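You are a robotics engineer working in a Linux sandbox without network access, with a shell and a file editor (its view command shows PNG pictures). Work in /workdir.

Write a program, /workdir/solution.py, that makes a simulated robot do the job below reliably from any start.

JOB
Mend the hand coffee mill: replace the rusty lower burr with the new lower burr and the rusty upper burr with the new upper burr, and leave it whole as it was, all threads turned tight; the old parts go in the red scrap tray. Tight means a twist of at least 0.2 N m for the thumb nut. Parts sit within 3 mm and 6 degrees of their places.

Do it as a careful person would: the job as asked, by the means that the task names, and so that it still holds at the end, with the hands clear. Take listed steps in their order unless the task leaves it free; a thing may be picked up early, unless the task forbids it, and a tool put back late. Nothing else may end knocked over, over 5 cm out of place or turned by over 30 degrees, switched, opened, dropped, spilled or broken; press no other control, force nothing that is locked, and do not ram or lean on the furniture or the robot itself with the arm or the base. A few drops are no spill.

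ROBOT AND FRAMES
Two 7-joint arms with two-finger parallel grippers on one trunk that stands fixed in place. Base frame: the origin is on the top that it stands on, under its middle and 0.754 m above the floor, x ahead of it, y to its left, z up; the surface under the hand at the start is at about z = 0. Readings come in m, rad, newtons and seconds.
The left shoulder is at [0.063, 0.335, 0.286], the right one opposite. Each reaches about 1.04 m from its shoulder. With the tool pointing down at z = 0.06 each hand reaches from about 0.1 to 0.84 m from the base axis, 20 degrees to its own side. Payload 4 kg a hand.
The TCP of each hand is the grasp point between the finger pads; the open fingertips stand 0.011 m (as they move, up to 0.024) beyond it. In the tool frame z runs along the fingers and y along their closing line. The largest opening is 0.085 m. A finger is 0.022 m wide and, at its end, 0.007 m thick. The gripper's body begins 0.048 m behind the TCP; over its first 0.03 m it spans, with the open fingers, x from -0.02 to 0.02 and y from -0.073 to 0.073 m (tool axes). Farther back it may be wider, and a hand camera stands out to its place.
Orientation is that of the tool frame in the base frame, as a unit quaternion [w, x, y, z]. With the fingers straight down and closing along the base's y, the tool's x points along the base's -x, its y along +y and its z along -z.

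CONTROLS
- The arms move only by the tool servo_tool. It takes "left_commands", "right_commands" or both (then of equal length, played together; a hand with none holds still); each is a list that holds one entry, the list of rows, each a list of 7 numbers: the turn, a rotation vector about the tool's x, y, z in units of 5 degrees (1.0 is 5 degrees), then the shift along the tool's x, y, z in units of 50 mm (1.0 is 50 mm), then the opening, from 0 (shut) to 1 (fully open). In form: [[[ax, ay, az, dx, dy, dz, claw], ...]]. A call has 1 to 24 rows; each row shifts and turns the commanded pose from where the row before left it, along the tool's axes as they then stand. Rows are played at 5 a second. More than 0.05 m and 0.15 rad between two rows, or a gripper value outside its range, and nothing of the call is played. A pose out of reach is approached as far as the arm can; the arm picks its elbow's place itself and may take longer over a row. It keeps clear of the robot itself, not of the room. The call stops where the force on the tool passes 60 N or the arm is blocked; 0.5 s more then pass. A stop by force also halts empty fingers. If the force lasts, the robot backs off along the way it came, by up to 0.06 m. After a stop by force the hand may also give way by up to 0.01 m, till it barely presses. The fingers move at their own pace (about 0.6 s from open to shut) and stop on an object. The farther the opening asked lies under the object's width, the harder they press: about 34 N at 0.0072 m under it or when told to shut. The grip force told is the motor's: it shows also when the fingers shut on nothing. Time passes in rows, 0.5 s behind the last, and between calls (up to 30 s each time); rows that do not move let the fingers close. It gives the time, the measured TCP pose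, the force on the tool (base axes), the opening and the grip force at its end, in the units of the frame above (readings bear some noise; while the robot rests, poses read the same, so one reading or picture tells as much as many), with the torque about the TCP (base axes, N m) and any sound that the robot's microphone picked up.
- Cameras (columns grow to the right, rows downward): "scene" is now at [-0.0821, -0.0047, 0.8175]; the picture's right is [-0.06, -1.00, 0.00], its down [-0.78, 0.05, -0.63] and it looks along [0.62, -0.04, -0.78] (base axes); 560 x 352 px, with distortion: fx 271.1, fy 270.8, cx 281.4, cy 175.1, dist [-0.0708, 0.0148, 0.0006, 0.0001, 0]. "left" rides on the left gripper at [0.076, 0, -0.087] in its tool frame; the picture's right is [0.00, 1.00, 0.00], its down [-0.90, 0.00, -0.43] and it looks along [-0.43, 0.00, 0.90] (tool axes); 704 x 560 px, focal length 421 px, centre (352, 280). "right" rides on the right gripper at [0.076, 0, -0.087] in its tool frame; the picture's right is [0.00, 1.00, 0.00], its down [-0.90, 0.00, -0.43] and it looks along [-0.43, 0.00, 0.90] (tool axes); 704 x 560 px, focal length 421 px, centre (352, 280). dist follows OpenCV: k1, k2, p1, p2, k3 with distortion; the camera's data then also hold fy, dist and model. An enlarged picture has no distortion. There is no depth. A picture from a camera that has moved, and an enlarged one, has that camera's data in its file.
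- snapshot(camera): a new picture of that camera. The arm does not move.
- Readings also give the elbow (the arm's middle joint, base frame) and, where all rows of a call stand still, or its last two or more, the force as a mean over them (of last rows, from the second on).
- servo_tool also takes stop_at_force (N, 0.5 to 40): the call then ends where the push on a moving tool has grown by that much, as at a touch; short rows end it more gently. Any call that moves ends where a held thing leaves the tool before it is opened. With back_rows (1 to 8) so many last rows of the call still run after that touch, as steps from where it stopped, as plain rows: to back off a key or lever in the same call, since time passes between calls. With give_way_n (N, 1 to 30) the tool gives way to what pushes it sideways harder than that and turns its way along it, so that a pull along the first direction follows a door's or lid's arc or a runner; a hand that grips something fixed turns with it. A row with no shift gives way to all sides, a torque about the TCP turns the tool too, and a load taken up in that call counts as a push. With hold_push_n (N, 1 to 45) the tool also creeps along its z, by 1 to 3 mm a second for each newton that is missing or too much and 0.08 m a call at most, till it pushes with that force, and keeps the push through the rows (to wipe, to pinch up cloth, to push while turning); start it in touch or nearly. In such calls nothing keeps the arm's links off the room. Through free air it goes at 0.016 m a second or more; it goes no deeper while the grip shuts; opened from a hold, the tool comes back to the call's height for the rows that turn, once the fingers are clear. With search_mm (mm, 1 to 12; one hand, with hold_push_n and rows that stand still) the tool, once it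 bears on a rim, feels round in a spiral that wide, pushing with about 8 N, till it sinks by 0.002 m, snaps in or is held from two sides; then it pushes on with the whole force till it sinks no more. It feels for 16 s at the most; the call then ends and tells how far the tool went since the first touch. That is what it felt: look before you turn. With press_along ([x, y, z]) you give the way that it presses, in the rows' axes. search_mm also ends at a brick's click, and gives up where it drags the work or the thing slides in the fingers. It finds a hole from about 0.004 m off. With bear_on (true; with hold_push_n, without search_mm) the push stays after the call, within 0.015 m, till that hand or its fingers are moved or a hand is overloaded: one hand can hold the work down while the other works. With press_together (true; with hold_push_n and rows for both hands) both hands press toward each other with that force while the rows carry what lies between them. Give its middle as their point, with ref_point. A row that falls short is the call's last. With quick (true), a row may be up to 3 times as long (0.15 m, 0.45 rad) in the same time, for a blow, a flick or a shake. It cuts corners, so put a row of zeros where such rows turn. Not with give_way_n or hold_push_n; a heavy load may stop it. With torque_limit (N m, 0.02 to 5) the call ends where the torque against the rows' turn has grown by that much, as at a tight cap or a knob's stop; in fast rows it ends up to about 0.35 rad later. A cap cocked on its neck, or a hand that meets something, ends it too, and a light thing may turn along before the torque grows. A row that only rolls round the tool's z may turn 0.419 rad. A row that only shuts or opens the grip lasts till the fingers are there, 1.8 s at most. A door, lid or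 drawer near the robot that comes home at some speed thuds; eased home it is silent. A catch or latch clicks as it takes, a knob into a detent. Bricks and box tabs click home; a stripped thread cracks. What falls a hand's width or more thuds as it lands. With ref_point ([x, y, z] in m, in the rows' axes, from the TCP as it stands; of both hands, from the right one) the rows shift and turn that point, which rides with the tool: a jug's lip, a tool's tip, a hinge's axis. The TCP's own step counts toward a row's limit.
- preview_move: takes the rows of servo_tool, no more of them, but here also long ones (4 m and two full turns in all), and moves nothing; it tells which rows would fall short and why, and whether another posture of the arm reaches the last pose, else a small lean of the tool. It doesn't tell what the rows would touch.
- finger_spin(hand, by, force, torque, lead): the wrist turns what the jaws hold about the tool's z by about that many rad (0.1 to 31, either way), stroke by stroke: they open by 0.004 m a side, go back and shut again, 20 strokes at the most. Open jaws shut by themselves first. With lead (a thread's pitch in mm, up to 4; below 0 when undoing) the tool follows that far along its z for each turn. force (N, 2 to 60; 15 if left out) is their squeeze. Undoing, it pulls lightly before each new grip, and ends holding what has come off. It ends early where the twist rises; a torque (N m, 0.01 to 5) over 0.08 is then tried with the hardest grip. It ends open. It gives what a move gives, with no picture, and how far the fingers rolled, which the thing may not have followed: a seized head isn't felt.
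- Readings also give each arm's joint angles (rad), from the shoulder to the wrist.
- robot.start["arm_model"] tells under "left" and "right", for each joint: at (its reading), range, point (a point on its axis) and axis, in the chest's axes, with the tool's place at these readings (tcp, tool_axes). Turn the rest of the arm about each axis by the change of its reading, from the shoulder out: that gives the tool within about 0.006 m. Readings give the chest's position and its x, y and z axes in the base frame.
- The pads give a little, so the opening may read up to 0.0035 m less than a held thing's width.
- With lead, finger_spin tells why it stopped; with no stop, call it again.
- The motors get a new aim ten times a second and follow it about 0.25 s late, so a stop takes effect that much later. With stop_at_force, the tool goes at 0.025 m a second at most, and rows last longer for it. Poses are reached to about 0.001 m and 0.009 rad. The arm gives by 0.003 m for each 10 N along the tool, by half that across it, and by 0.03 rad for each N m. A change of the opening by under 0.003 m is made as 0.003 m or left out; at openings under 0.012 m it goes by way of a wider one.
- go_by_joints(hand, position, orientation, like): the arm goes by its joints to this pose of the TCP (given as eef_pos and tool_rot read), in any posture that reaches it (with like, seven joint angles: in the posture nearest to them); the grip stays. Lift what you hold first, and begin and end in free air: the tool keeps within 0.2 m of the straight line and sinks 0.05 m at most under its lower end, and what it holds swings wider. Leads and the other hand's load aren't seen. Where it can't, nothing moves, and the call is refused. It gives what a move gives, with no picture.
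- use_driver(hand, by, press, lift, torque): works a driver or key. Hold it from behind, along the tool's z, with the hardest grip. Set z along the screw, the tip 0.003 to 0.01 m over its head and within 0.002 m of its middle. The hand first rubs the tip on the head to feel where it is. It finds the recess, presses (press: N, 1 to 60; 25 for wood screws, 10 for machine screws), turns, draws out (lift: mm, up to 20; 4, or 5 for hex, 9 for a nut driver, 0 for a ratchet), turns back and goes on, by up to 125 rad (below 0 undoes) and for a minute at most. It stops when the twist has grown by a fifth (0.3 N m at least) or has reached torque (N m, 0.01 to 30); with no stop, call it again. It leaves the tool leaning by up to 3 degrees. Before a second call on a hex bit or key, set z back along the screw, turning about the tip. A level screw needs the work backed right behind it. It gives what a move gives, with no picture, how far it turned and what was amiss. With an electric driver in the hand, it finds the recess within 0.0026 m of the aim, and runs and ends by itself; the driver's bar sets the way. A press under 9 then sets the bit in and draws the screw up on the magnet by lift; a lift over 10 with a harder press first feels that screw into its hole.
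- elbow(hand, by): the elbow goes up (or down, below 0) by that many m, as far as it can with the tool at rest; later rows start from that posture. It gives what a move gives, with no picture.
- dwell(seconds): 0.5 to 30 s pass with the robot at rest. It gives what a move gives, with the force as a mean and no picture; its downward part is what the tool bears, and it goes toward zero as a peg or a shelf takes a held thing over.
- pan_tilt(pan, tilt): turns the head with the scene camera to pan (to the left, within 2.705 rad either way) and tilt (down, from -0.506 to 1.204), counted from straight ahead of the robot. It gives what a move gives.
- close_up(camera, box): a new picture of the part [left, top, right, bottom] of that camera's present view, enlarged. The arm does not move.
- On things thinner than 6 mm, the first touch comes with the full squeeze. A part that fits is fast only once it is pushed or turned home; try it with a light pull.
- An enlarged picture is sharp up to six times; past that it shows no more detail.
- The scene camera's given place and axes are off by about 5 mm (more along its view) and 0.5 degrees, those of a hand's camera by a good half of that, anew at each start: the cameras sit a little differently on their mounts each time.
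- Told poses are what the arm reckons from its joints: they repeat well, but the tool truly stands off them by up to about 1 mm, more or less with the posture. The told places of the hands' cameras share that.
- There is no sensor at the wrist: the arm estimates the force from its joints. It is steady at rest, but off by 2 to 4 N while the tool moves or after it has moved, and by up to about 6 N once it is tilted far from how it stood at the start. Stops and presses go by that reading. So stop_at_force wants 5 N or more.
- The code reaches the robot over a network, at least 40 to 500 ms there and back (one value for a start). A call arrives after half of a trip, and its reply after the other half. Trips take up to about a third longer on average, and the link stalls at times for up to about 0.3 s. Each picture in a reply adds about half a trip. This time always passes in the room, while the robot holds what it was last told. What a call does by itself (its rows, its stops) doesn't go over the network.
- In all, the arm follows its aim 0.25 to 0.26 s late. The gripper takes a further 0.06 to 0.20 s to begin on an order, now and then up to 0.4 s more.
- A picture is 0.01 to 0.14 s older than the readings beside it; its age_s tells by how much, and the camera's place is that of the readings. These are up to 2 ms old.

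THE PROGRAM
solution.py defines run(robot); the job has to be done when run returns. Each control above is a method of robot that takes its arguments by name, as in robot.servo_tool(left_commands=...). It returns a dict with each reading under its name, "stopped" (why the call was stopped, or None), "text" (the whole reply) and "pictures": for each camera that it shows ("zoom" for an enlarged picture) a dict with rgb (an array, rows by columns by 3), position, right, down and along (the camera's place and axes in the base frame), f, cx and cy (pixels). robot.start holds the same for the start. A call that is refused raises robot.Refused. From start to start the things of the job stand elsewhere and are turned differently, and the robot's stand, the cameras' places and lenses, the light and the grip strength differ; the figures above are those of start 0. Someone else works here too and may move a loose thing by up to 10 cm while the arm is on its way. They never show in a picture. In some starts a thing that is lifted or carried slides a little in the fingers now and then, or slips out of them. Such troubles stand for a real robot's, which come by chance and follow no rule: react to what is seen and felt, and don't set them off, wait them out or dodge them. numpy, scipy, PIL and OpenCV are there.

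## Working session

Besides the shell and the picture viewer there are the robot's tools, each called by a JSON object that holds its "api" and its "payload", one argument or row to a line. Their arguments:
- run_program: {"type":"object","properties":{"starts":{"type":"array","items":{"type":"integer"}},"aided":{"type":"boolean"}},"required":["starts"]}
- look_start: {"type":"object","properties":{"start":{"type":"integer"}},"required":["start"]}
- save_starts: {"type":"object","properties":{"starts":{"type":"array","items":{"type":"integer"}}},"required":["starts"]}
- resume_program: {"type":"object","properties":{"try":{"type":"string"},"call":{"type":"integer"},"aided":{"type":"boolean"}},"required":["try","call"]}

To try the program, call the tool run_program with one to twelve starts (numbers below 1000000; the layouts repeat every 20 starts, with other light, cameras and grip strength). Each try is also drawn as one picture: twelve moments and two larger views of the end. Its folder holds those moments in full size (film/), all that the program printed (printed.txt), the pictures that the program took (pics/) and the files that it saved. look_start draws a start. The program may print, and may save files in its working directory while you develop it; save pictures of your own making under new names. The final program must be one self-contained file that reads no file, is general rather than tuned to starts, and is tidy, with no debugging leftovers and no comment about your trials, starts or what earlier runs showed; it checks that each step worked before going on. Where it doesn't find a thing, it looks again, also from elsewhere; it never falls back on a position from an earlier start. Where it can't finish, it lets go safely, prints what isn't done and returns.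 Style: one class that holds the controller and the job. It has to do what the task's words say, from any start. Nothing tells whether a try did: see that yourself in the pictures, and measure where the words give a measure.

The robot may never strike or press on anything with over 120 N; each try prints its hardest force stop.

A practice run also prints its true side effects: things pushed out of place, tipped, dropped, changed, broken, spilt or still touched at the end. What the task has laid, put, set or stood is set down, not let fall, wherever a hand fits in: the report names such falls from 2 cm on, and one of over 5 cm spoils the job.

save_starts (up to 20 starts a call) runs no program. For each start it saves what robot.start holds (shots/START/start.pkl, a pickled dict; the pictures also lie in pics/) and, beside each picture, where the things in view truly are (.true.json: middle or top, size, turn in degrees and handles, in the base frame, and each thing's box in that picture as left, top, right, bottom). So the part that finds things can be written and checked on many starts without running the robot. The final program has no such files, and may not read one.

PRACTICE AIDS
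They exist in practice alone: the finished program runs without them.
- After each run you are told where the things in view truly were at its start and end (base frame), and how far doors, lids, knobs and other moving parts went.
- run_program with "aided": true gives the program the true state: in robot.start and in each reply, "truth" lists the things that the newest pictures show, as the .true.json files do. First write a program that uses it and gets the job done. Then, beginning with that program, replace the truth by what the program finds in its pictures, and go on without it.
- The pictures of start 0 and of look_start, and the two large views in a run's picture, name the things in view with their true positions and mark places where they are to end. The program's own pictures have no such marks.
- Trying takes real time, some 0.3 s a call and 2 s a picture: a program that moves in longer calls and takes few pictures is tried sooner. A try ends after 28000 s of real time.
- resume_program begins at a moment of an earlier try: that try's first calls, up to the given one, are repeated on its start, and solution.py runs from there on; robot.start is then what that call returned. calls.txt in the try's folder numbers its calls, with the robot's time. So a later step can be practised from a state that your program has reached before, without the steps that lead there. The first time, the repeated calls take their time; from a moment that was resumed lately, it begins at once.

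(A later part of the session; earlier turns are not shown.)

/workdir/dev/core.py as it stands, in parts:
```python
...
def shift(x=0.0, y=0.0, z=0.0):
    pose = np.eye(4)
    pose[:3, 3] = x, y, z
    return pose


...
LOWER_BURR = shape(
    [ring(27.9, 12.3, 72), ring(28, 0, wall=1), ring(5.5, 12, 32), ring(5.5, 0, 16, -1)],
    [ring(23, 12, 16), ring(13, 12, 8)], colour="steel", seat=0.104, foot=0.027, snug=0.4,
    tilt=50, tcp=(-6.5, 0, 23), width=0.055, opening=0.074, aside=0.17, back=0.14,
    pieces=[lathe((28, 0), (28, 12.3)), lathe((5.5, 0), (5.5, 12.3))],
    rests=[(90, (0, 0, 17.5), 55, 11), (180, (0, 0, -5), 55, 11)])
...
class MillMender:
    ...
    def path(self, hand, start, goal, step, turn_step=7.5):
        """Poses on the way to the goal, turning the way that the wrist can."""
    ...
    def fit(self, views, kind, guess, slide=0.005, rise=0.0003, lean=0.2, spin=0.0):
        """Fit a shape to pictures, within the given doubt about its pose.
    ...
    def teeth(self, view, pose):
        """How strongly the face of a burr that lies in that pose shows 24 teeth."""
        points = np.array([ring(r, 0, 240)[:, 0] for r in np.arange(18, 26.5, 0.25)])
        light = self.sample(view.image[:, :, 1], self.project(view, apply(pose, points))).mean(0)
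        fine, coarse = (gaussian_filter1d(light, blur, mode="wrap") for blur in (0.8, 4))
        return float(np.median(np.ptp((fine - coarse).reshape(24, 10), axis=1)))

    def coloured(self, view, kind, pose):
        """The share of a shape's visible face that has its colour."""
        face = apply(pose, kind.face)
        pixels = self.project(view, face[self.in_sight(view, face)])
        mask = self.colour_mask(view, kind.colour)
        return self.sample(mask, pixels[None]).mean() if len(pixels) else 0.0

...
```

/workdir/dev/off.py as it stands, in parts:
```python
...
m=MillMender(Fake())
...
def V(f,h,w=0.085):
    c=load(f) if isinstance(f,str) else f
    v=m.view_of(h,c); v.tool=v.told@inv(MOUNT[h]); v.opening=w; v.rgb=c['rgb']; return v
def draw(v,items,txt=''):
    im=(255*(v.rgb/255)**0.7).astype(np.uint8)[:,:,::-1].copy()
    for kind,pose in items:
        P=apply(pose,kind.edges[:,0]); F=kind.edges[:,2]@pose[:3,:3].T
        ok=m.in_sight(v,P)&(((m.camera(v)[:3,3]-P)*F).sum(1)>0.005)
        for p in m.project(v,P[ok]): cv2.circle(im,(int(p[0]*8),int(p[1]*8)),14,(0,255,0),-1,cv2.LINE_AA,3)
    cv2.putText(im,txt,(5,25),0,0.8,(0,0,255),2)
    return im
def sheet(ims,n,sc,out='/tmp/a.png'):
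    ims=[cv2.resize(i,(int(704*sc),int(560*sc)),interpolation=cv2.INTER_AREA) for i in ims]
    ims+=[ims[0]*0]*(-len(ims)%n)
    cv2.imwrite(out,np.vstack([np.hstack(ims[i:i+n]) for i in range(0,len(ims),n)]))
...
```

{"api": "run_program", "payload": {
  "starts": [1036,1037,1038,1039,1040,1041,1042,1043,1044,1045,1046,1047]
}}

```text
start 1036: the program ran to its end; ended at 1003 s after 396 calls; force stops 0; side effects: none; picture: runs/039_start1036/film.png
truly, at the start (base frame, m): new lower burr middle [0.57, -0.336, 0.014], turned -54.0 degrees; new upper burr middle [0.545, -0.25, 0.023], turned 90.0 degrees; burr housing middle [0.505, 0.02, 0.139], turned 90.0 degrees; bean hopper middle [0.505, 0.02, 0.191], turned 90.0 degrees; mill crank middle [0.505, 0.064, 0.246], turned 90.0 degrees; thumb nut middle [0.505, 0.02, 0.247], turned 90.0 degrees; rusty upper burr middle [0.505, 0.02, 0.14], turned 90.0 degrees; mill scrap top [0.545, 0.275, 0.016], turned 90.0 degrees; coffee mill leaflet middle [0.175, 0.02, 0.133], turned 90.0 degrees; coffee mill base middle [0.508, 0.02, 0.131], turned 90.0 degrees; oak work board middle [0.48, 0.02, 0.006], turned 90.0 degrees; red scrap tray middle [0.545, 0.275, 0.025], turned 90.0 degrees
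truly, at the end (base frame, m): new upper burr middle [0.506, 0.02, 0.14], turned 97.0 degrees; burr housing middle [0.505, 0.02, 0.139], turned 84.0 degrees; bean hopper middle [0.505, 0.02, 0.191], turned 27.0 degrees; mill crank middle [0.504, 0.063, 0.246], turned 91.0 degrees; thumb nut middle [0.505, 0.02, 0.247], turned 80.0 degrees; rusty lower burr middle [0.546, 0.309, 0.023], turned 91.0 degrees; rusty upper burr middle [0.545, 0.241, 0.027], turned 90.0 degrees; mill scrap top [0.545, 0.276, 0.016], turned 90.0 degrees; red scrap tray middle [0.545, 0.276, 0.025], turned 90.0 degrees
Mishap: the hopper slipped out of the fingers.
The mill is mended.

start 1037: the program ran to its end; ended at 824 s after 369 calls; force stops 0; side effects: none; picture: runs/039_start1037/film.png
truly, at the start (base frame, m): new lower burr middle [0.675, -0.189, 0.013], turned -134.0 degrees; new upper burr middle [0.595, -0.3, 0.023], turned 90.0 degrees; burr housing middle [0.555, -0.03, 0.139], turned 90.0 degrees; bean hopper middle [0.555, -0.03, 0.191], turned 90.0 degrees; mill crank middle [0.555, 0.014, 0.246], turned 90.0 degrees; thumb nut middle [0.555, -0.03, 0.247], turned 90.0 degrees; mill scrap top [0.595, 0.225, 0.016], turned 90.0 degrees; coffee mill leaflet middle [0.225, -0.03, 0.133], turned 90.0 degrees; coffee mill base middle [0.558, -0.03, 0.131], turned 90.0 degrees; oak work board middle [0.53, -0.03, 0.006], turned 90.0 degrees
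truly, at the end (base frame, m): new lower burr middle [0.556, -0.03, 0.123], turned -136.0 degrees; new upper burr middle [0.555, -0.029, 0.14], turned 91.0 degrees; burr housing middle [0.556, -0.03, 0.139], turned 91.0 degrees; bean hopper middle [0.555, -0.03, 0.191], turned 91.0 degrees; mill crank middle [0.554, 0.014, 0.246], turned 91.0 degrees; thumb nut middle [0.555, -0.03, 0.247], turned 76.0 degrees; rusty lower burr middle [0.593, 0.257, 0.023], turned 90.0 degrees; rusty upper burr middle [0.593, 0.194, 0.027], turned 90.0 degrees; mill scrap top [0.593, 0.226, 0.016], turned 90.0 degrees; red scrap tray middle [0.593, 0.226, 0.025], turned 90.0 degrees; icing tip middle [0.18, -0.33, 0.019], turned 99.0 degrees
The mill is mended.

start 1038: the program ran to its end; ended at 811 s after 366 calls; force stops 0; side effects: none; picture: runs/039_start1038/film.png
truly, at the start (base frame, m): new lower burr middle [0.512, -0.332, 0.015], turned 160.0 degrees; new upper burr middle [0.545, -0.25, 0.023], turned 90.0 degrees; burr housing middle [0.505, 0.02, 0.139], turned 90.0 degrees; bean hopper middle [0.505, 0.02, 0.191], turned 90.0 degrees; mill crank middle [0.505, 0.064, 0.246], turned 90.0 degrees; thumb nut middle [0.505, 0.02, 0.247], turned 90.0 degrees; rusty upper burr middle [0.505, 0.02, 0.14], turned 90.0 degrees; mill scrap top [0.545, 0.275, 0.016], turned 90.0 degrees; coffee mill leaflet middle [0.175, 0.02, 0.133], turned 90.0 degrees; coffee mill base middle [0.508, 0.02, 0.131], turned 90.0 degrees; oak work board middle [0.48, 0.02, 0.006], turned 90.0 degrees
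truly, at the end (base frame, m): new upper burr middle [0.505, 0.02, 0.14], turned 90.0 degrees; burr housing middle [0.506, 0.02, 0.139], turned 90.0 degrees; bean hopper middle [0.506, 0.019, 0.191], turned 90.0 degrees; mill crank middle [0.504, 0.063, 0.246], turned 91.0 degrees; thumb nut middle [0.505, 0.02, 0.247], turned 73.0 degrees; rusty lower burr middle [0.546, 0.308, 0.023], turned 91.0 degrees; rusty upper burr middle [0.546, 0.241, 0.027], turned 91.0 degrees; mill scrap top [0.546, 0.276, 0.016], turned 90.0 degrees; red scrap tray middle [0.546, 0.276, 0.025], turned 90.0 degrees
The mill is mended.

start 1039: the program ran to its end; ended at 810 s after 370 calls; force stops 0; side effects: none; picture: runs/039_start1039/film.png
truly, at the start (base frame, m): new lower burr middle [0.638, -0.241, 0.007], turned -92.0 degrees; new upper burr middle [0.545, -0.25, 0.023], turned 90.0 degrees; burr housing middle [0.505, 0.02, 0.139], turned 90.0 degrees; bean hopper middle [0.505, 0.02, 0.191], turned 90.0 degrees; mill crank middle [0.505, 0.064, 0.246], turned 90.0 degrees; thumb nut middle [0.505, 0.02, 0.247], turned 90.0 degrees; rusty upper burr middle [0.505, 0.02, 0.14], turned 90.0 degrees; mill scrap top [0.545, 0.275, 0.016], turned 90.0 degrees; coffee mill leaflet middle [0.175, 0.02, 0.133], turned 90.0 degrees; coffee mill base middle [0.508, 0.02, 0.131], turned 90.0 degrees
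truly, at the end (base frame, m): new lower burr middle [0.506, 0.021, 0.123], turned 9.0 degrees; new upper burr middle [0.506, 0.021, 0.14], turned 90.0 degrees; burr housing middle [0.506, 0.019, 0.139], turned 90.0 degrees; bean hopper middle [0.506, 0.02, 0.191], turned 90.0 degrees; mill crank middle [0.504, 0.064, 0.246], turned 92.0 degrees; thumb nut middle [0.505, 0.02, 0.247], turned 72.0 degrees; rusty lower burr middle [0.545, 0.308, 0.023], turned 90.0 degrees; rusty upper burr middle [0.544, 0.241, 0.027], turned 90.0 degrees; mill scrap top [0.544, 0.276, 0.016], turned 90.0 degrees; red scrap tray middle [0.544, 0.276, 0.025], turned 90.0 degrees
The mill is mended.

start 1040: the program ran to its end; ended at 758 s after 363 calls; force stops 0; side effects: none; picture: runs/039_start1040/film.png
truly, at the start (base frame, m): new lower burr middle [0.486, -0.175, 0.019], turned 176.0 degrees; new upper burr middle [0.545, -0.25, 0.023], turned 90.0 degrees; burr housing middle [0.505, 0.02, 0.139], turned 90.0 degrees; bean hopper middle [0.505, 0.02, 0.191], turned 90.0 degrees; mill crank middle [0.505, 0.064, 0.246], turned 90.0 degrees; thumb nut middle [0.505, 0.02, 0.247], turned 90.0 degrees; rusty upper burr middle [0.505, 0.02, 0.14], turned 90.0 degrees; mill scrap top [0.545, 0.275, 0.016], turned 90.0 degrees; coffee mill leaflet middle [0.175, 0.02, 0.133], turned 90.0 degrees; coffee mill base middle [0.508, 0.02, 0.131], turned 90.0 degrees; oak work board middle [0.48, 0.02, 0.006], turned 90.0 degrees
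truly, at the end (base frame, m): new lower burr middle [0.506, 0.02, 0.123], turned 158.0 degrees; new upper burr middle [0.506, 0.02, 0.14], turned 90.0 degrees; burr housing middle [0.505, 0.019, 0.139], turned 90.0 degrees; bean hopper middle [0.506, 0.019, 0.191], turned 92.0 degrees; mill crank middle [0.505, 0.063, 0.246], turned 91.0 degrees; thumb nut middle [0.505, 0.02, 0.247], turned 73.0 degrees; rusty lower burr middle [0.543, 0.307, 0.023], turned 91.0 degrees; rusty upper burr middle [0.544, 0.239, 0.027], turned 91.0 degrees; mill scrap top [0.544, 0.275, 0.016], turned 90.0 degrees; red scrap tray middle [0.544, 0.275, 0.025], turned 90.0 degrees
The mill is mended.

start 1041: the program ran to its end; ended at 893 s after 417 calls; force stops 0; side effects: none; picture: runs/039_start1041/film.png
truly, at the start (base frame, m): new lower burr middle [0.674, -0.278, 0.013], turned -77.0 degrees; new upper burr middle [0.595, -0.3, 0.023], turned 90.0 degrees; burr housing middle [0.555, -0.03, 0.139], turned 90.0 degrees; bean hopper middle [0.555, -0.03, 0.191], turned 90.0 degrees; mill crank middle [0.555, 0.014, 0.246], turned 90.0 degrees; thumb nut middle [0.555, -0.03, 0.247], turned 90.0 degrees; mill scrap top [0.595, 0.225, 0.016], turned 90.0 degrees; coffee mill leaflet middle [0.225, -0.03, 0.133], turned 90.0 degrees; coffee mill base middle [0.558, -0.03, 0.131], turned 90.0 degrees; oak work board middle [0.53, -0.03, 0.006], turned 90.0 degrees; red scrap tray middle [0.595, 0.225, 0.025], turned 90.0 degrees
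truly, at the end (base frame, m): new lower burr middle [0.555, -0.03, 0.123], turned -56.0 degrees; new upper burr middle [0.555, -0.03, 0.14], turned 90.0 degrees; burr housing middle [0.555, -0.031, 0.139], turned 88.0 degrees; bean hopper middle [0.555, -0.031, 0.191], turned 96.0 degrees; mill crank middle [0.555, 0.013, 0.246], turned 90.0 degrees; thumb nut middle [0.555, -0.03, 0.247], turned 118.0 degrees; rusty lower burr middle [0.591, 0.257, 0.023], turned 90.0 degrees; rusty upper burr middle [0.592, 0.189, 0.027], turned 91.0 degrees; mill scrap top [0.592, 0.226, 0.016], turned 91.0 degrees; red scrap tray middle [0.592, 0.226, 0.025], turned 91.0 degrees; icing tip middle [0.18, -0.33, 0.019], turned 99.0 degrees
Mishap: the crank slipped out of the fingers.
Mishap: the fingers did not close on the thumb nut.
The mill is mended.

start 1042: the program ran to its end; ended at 982 s after 373 calls; force stops 0; side effects: none; picture: runs/039_start1042/film.png
truly, at the start (base frame, m): new lower burr middle [0.711, -0.258, 0.007], turned 14.0 degrees; new upper burr middle [0.595, -0.3, 0.023], turned 90.0 degrees; burr housing middle [0.555, -0.03, 0.139], turned 90.0 degrees; bean hopper middle [0.555, -0.03, 0.191], turned 90.0 degrees; mill crank middle [0.555, 0.014, 0.246], turned 90.0 degrees; thumb nut middle [0.555, -0.03, 0.247], turned 90.0 degrees; rusty upper burr middle [0.555, -0.03, 0.14], turned 90.0 degrees; mill scrap top [0.595, 0.225, 0.016], turned 90.0 degrees; coffee mill leaflet middle [0.225, -0.03, 0.133], turned 90.0 degrees; coffee mill base middle [0.558, -0.03, 0.131], turned 90.0 degrees
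truly, at the end (base frame, m): new lower burr middle [0.553, -0.03, 0.123], turned -7.0 degrees; new upper burr middle [0.554, -0.03, 0.14], turned 85.0 degrees; burr housing middle [0.555, -0.03, 0.139], turned 89.0 degrees; bean hopper middle [0.556, -0.031, 0.191], turned 88.0 degrees; mill crank middle [0.553, 0.013, 0.246], turned 90.0 degrees; thumb nut middle [0.554, -0.03, 0.247], turned 73.0 degrees; rusty lower burr middle [0.597, 0.259, 0.023], turned 91.0 degrees; rusty upper burr middle [0.597, 0.194, 0.027], turned 90.0 degrees; mill scrap top [0.596, 0.225, 0.016], turned 90.0 degrees; red scrap tray middle [0.596, 0.225, 0.025], turned 90.0 degrees; icing tip middle [0.18, -0.33, 0.019], turned 99.0 degrees
The mill is mended.

start 1043: the program ran to its end; ended at 783 s after 380 calls; force stops 0; side effects: none; picture: runs/039_start1043/film.png
truly, at the start (base frame, m): new lower burr middle [0.518, -0.26, 0.019], turned -31.0 degrees; new upper burr middle [0.595, -0.3, 0.023], turned 90.0 degrees; burr housing middle [0.555, -0.03, 0.139], turned 90.0 degrees; bean hopper middle [0.555, -0.03, 0.191], turned 90.0 degrees; mill crank middle [0.555, 0.014, 0.246], turned 90.0 degrees; thumb nut middle [0.555, -0.03, 0.247], turned 90.0 degrees; mill scrap top [0.595, 0.225, 0.016], turned 90.0 degrees; coffee mill leaflet middle [0.225, -0.03, 0.133], turned 90.0 degrees; coffee mill base middle [0.558, -0.03, 0.131], turned 90.0 degrees; oak work board middle [0.53, -0.03, 0.006], turned 90.0 degrees; red scrap tray middle [0.595, 0.225, 0.025], turned 90.0 degrees
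truly, at the end (base frame, m): new lower burr middle [0.555, -0.03, 0.123], turned -81.0 degrees; new upper burr middle [0.555, -0.03, 0.14], turned 90.0 degrees; burr housing middle [0.555, -0.03, 0.139], turned 91.0 degrees; bean hopper middle [0.554, -0.03, 0.191], turned 90.0 degrees; mill crank middle [0.554, 0.013, 0.246], turned 91.0 degrees; thumb nut middle [0.555, -0.03, 0.247], turned 71.0 degrees; rusty lower burr middle [0.595, 0.258, 0.023], turned 90.0 degrees; rusty upper burr middle [0.595, 0.191, 0.027], turned 90.0 degrees; mill scrap top [0.595, 0.225, 0.016], turned 90.0 degrees; red scrap tray middle [0.595, 0.225, 0.025], turned 90.0 degrees; icing tip middle [0.18, -0.33, 0.019], turned 99.0 degrees
The mill is mended.

start 1044: the program ran to its end; ended at 943 s after 386 calls; force stops 0; side effects: none; picture: runs/039_start1044/film.png
truly, at the start (base frame, m): new lower burr middle [0.46, -0.247, 0.019], turned -100.0 degrees; new upper burr middle [0.545, -0.25, 0.023], turned 90.0 degrees; burr housing middle [0.505, 0.02, 0.139], turned 90.0 degrees; bean hopper middle [0.505, 0.02, 0.191], turned 90.0 degrees; mill crank middle [0.505, 0.064, 0.246], turned 90.0 degrees; thumb nut middle [0.505, 0.02, 0.247], turned 90.0 degrees; rusty upper burr middle [0.505, 0.02, 0.14], turned 90.0 degrees; mill scrap top [0.545, 0.275, 0.016], turned 90.0 degrees; coffee mill leaflet middle [0.175, 0.02, 0.133], turned 90.0 degrees; coffee mill base middle [0.508, 0.02, 0.131], turned 90.0 degrees; oak work board middle [0.48, 0.02, 0.006], turned 90.0 degrees
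truly, at the end (base frame, m): new lower burr middle [0.506, 0.02, 0.123], turned 180.0 degrees; new upper burr middle [0.505, 0.021, 0.14], turned 90.0 degrees; burr housing middle [0.505, 0.019, 0.139], turned 97.0 degrees; bean hopper middle [0.506, 0.02, 0.191], turned 89.0 degrees; mill crank middle [0.505, 0.063, 0.246], turned 90.0 degrees; thumb nut middle [0.505, 0.02, 0.247], turned 78.0 degrees; rusty lower burr middle [0.544, 0.308, 0.023], turned 91.0 degrees; rusty upper burr middle [0.544, 0.244, 0.027], turned 90.0 degrees; mill scrap top [0.544, 0.276, 0.016], turned 90.0 degrees; red scrap tray middle [0.544, 0.276, 0.025], turned 90.0 degrees
Mishap: the crank slipped out of the fingers.
The mill is mended.

start 1045: the program ran to its end; ended at 790 s after 372 calls; force stops 0; side effects: none; picture: runs/039_start1045/film.png
truly, at the start (base frame, m): new lower burr middle [0.564, -0.226, 0.019], turned 166.0 degrees; new upper burr middle [0.595, -0.3, 0.023], turned 90.0 degrees; burr housing middle [0.555, -0.03, 0.139], turned 90.0 degrees; bean hopper middle [0.555, -0.03, 0.191], turned 90.0 degrees; mill crank middle [0.555, 0.014, 0.246], turned 90.0 degrees; thumb nut middle [0.555, -0.03, 0.247], turned 90.0 degrees; mill scrap top [0.595, 0.225, 0.016], turned 90.0 degrees; coffee mill leaflet middle [0.225, -0.03, 0.133], turned 90.0 degrees; coffee mill base middle [0.558, -0.03, 0.131], turned 90.0 degrees
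truly, at the end (base frame, m): new lower burr middle [0.555, -0.03, 0.123], turned 147.0 degrees; new upper burr middle [0.555, -0.031, 0.14], turned 99.0 degrees; burr housing middle [0.555, -0.031, 0.139], turned 96.0 degrees; bean hopper middle [0.556, -0.031, 0.191], turned 89.0 degrees; mill crank middle [0.554, 0.013, 0.246], turned 91.0 degrees; thumb nut middle [0.555, -0.03, 0.247], turned 79.0 degrees; rusty lower burr middle [0.595, 0.259, 0.023], turned 91.0 degrees; rusty upper burr middle [0.594, 0.192, 0.027], turned 90.0 degrees; mill scrap top [0.594, 0.227, 0.016], turned 90.0 degrees; red scrap tray middle [0.594, 0.227, 0.025], turned 90.0 degrees; icing tip middle [0.18, -0.33, 0.019], turned 99.0 degrees
Mishap: the housing slipped out of the fingers.
The mill is mended.

start 1046: the program ran to its end; ended at 751 s after 361 calls; force stops 0; side effects: none; picture: runs/039_start1046/film.png
truly, at the start (base frame, m): new lower burr middle [0.518, -0.262, 0.019], turned -162.0 degrees; new upper burr middle [0.595, -0.3, 0.023], turned 90.0 degrees; burr housing middle [0.555, -0.03, 0.139], turned 90.0 degrees; bean hopper middle [0.555, -0.03, 0.191], turned 90.0 degrees; mill crank middle [0.555, 0.014, 0.246], turned 90.0 degrees; thumb nut middle [0.555, -0.03, 0.247], turned 90.0 degrees; rusty upper burr middle [0.555, -0.03, 0.14], turned 90.0 degrees; mill scrap top [0.595, 0.225, 0.016], turned 90.0 degrees; coffee mill leaflet middle [0.225, -0.03, 0.133], turned 90.0 degrees
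truly, at the end (base frame, m): new lower burr middle [0.555, -0.03, 0.123], turned 138.0 degrees; new upper burr middle [0.555, -0.03, 0.14], turned 90.0 degrees; burr housing middle [0.554, -0.031, 0.139], turned 90.0 degrees; bean hopper middle [0.556, -0.031, 0.191], turned 91.0 degrees; mill crank middle [0.554, 0.013, 0.246], turned 91.0 degrees; thumb nut middle [0.555, -0.03, 0.247], turned 73.0 degrees; rusty lower burr middle [0.593, 0.258, 0.023], turned 90.0 degrees; rusty upper burr middle [0.593, 0.194, 0.027], turned 90.0 degrees; mill scrap top [0.593, 0.226, 0.016], turned 90.0 degrees; red scrap tray middle [0.593, 0.226, 0.025], turned 90.0 degrees; icing tip middle [0.18, -0.33, 0.019], turned 99.0 degrees
The mill is mended.

start 1047: the program ran to its end; ended at 896 s after 370 calls; force stops 0; side effects: none; picture: runs/039_start1047/film.png
truly, at the start (base frame, m): new lower burr middle [0.511, -0.263, 0.019], turned 19.0 degrees; new upper burr middle [0.595, -0.3, 0.023], turned 90.0 degrees; burr housing middle [0.555, -0.03, 0.139], turned 90.0 degrees; bean hopper middle [0.555, -0.03, 0.191], turned 90.0 degrees; mill crank middle [0.555, 0.014, 0.246], turned 90.0 degrees; thumb nut middle [0.555, -0.03, 0.247], turned 90.0 degrees; mill scrap top [0.595, 0.225, 0.016], turned 90.0 degrees; coffee mill leaflet middle [0.225, -0.03, 0.133], turned 90.0 degrees; coffee mill base middle [0.558, -0.03, 0.131], turned 90.0 degrees; oak work board middle [0.53, -0.03, 0.006], turned 90.0 degrees; red scrap tray middle [0.595, 0.225, 0.025], turned 90.0 degrees
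truly, at the end (base frame, m): new lower burr middle [0.556, -0.03, 0.123], turned -31.0 degrees; new upper burr middle [0.555, -0.03, 0.14], turned 90.0 degrees; burr housing middle [0.554, -0.032, 0.139], turned 90.0 degrees; bean hopper middle [0.555, -0.03, 0.191], turned 90.0 degrees; mill crank middle [0.554, 0.013, 0.246], turned 91.0 degrees; thumb nut middle [0.555, -0.03, 0.247], turned 70.0 degrees; rusty lower burr middle [0.591, 0.256, 0.023], turned 89.0 degrees; rusty upper burr middle [0.592, 0.193, 0.027], turned 90.0 degrees; mill scrap top [0.592, 0.226, 0.016], turned 90.0 degrees; red scrap tray middle [0.592, 0.226, 0.025], turned 90.0 degrees; icing tip middle [0.18, -0.33, 0.019], turned 99.0 degrees
The mill is mended.
```

```bash
cd /workdir/dev && cat > t21.py <<'X'
from off import *
ims=[]
for s in (1036,1038):
    fs=sorted(glob.glob(f'/workdir/runs/039_start{s}/pics/*.png'),key=lambda f:int(os.path.basename(f).split('_')[0]))
    best=[]
    for f in fs:
        n=int(os.path.basename(f).split('_')[0])
        if 190<n<290:
            v=V(f[:-4],'right'); p,sup=m.fit([v],LOWER_BURR,shift(0.505,0.02,0.116),0.005,0.003)
            if sup>0.5 and m.coloured(v,LOWER_BURR,p)>0.5: best.append((m.teeth(v,p@shift(z=0.012)),n,v))
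    t,n,v=max(best,key=lambda b:b[0]); ims.append(draw(v,[],f'{s} call {n}'))
sheet(ims,2,0.7)
X
python3 t21.py; cmp core.py ../solution.py && echo same
```

```text
same
```

View /tmp/a.png

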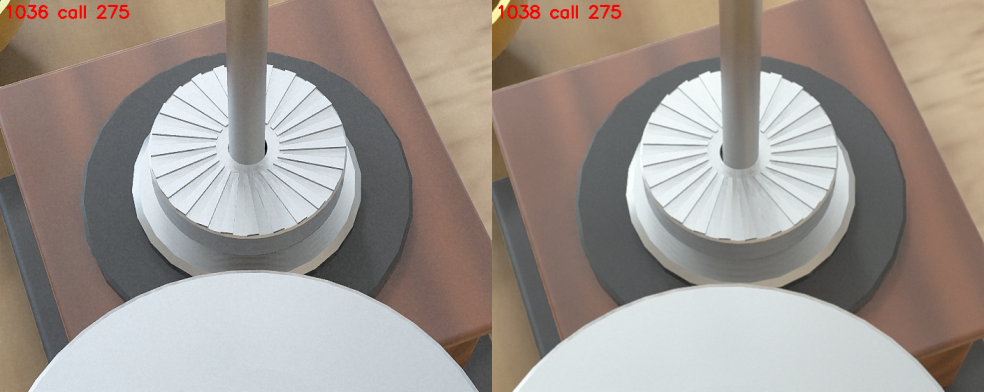

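View /workdir/runs/039_start1036/film.png

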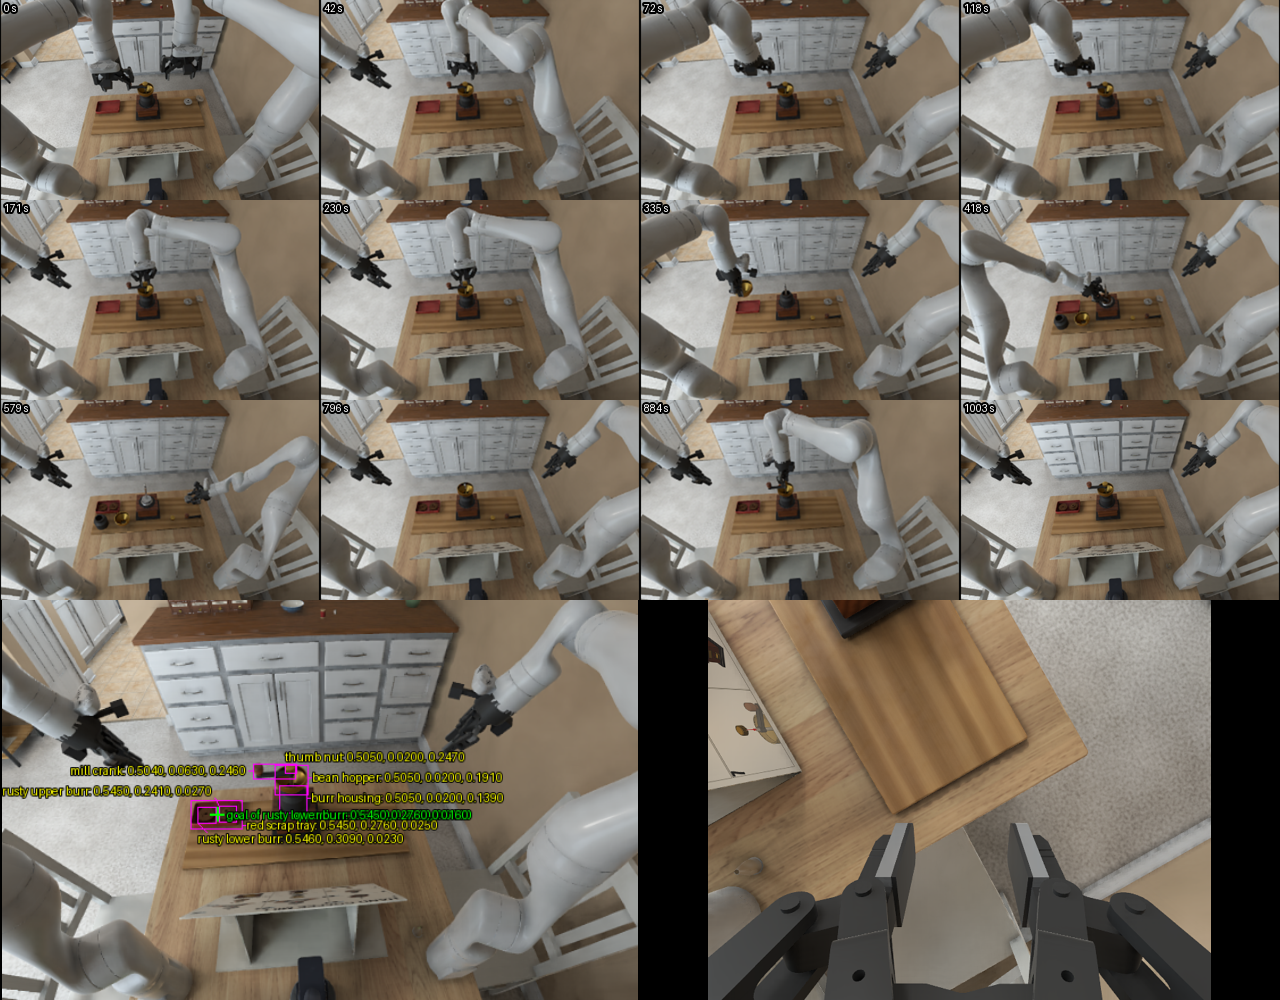

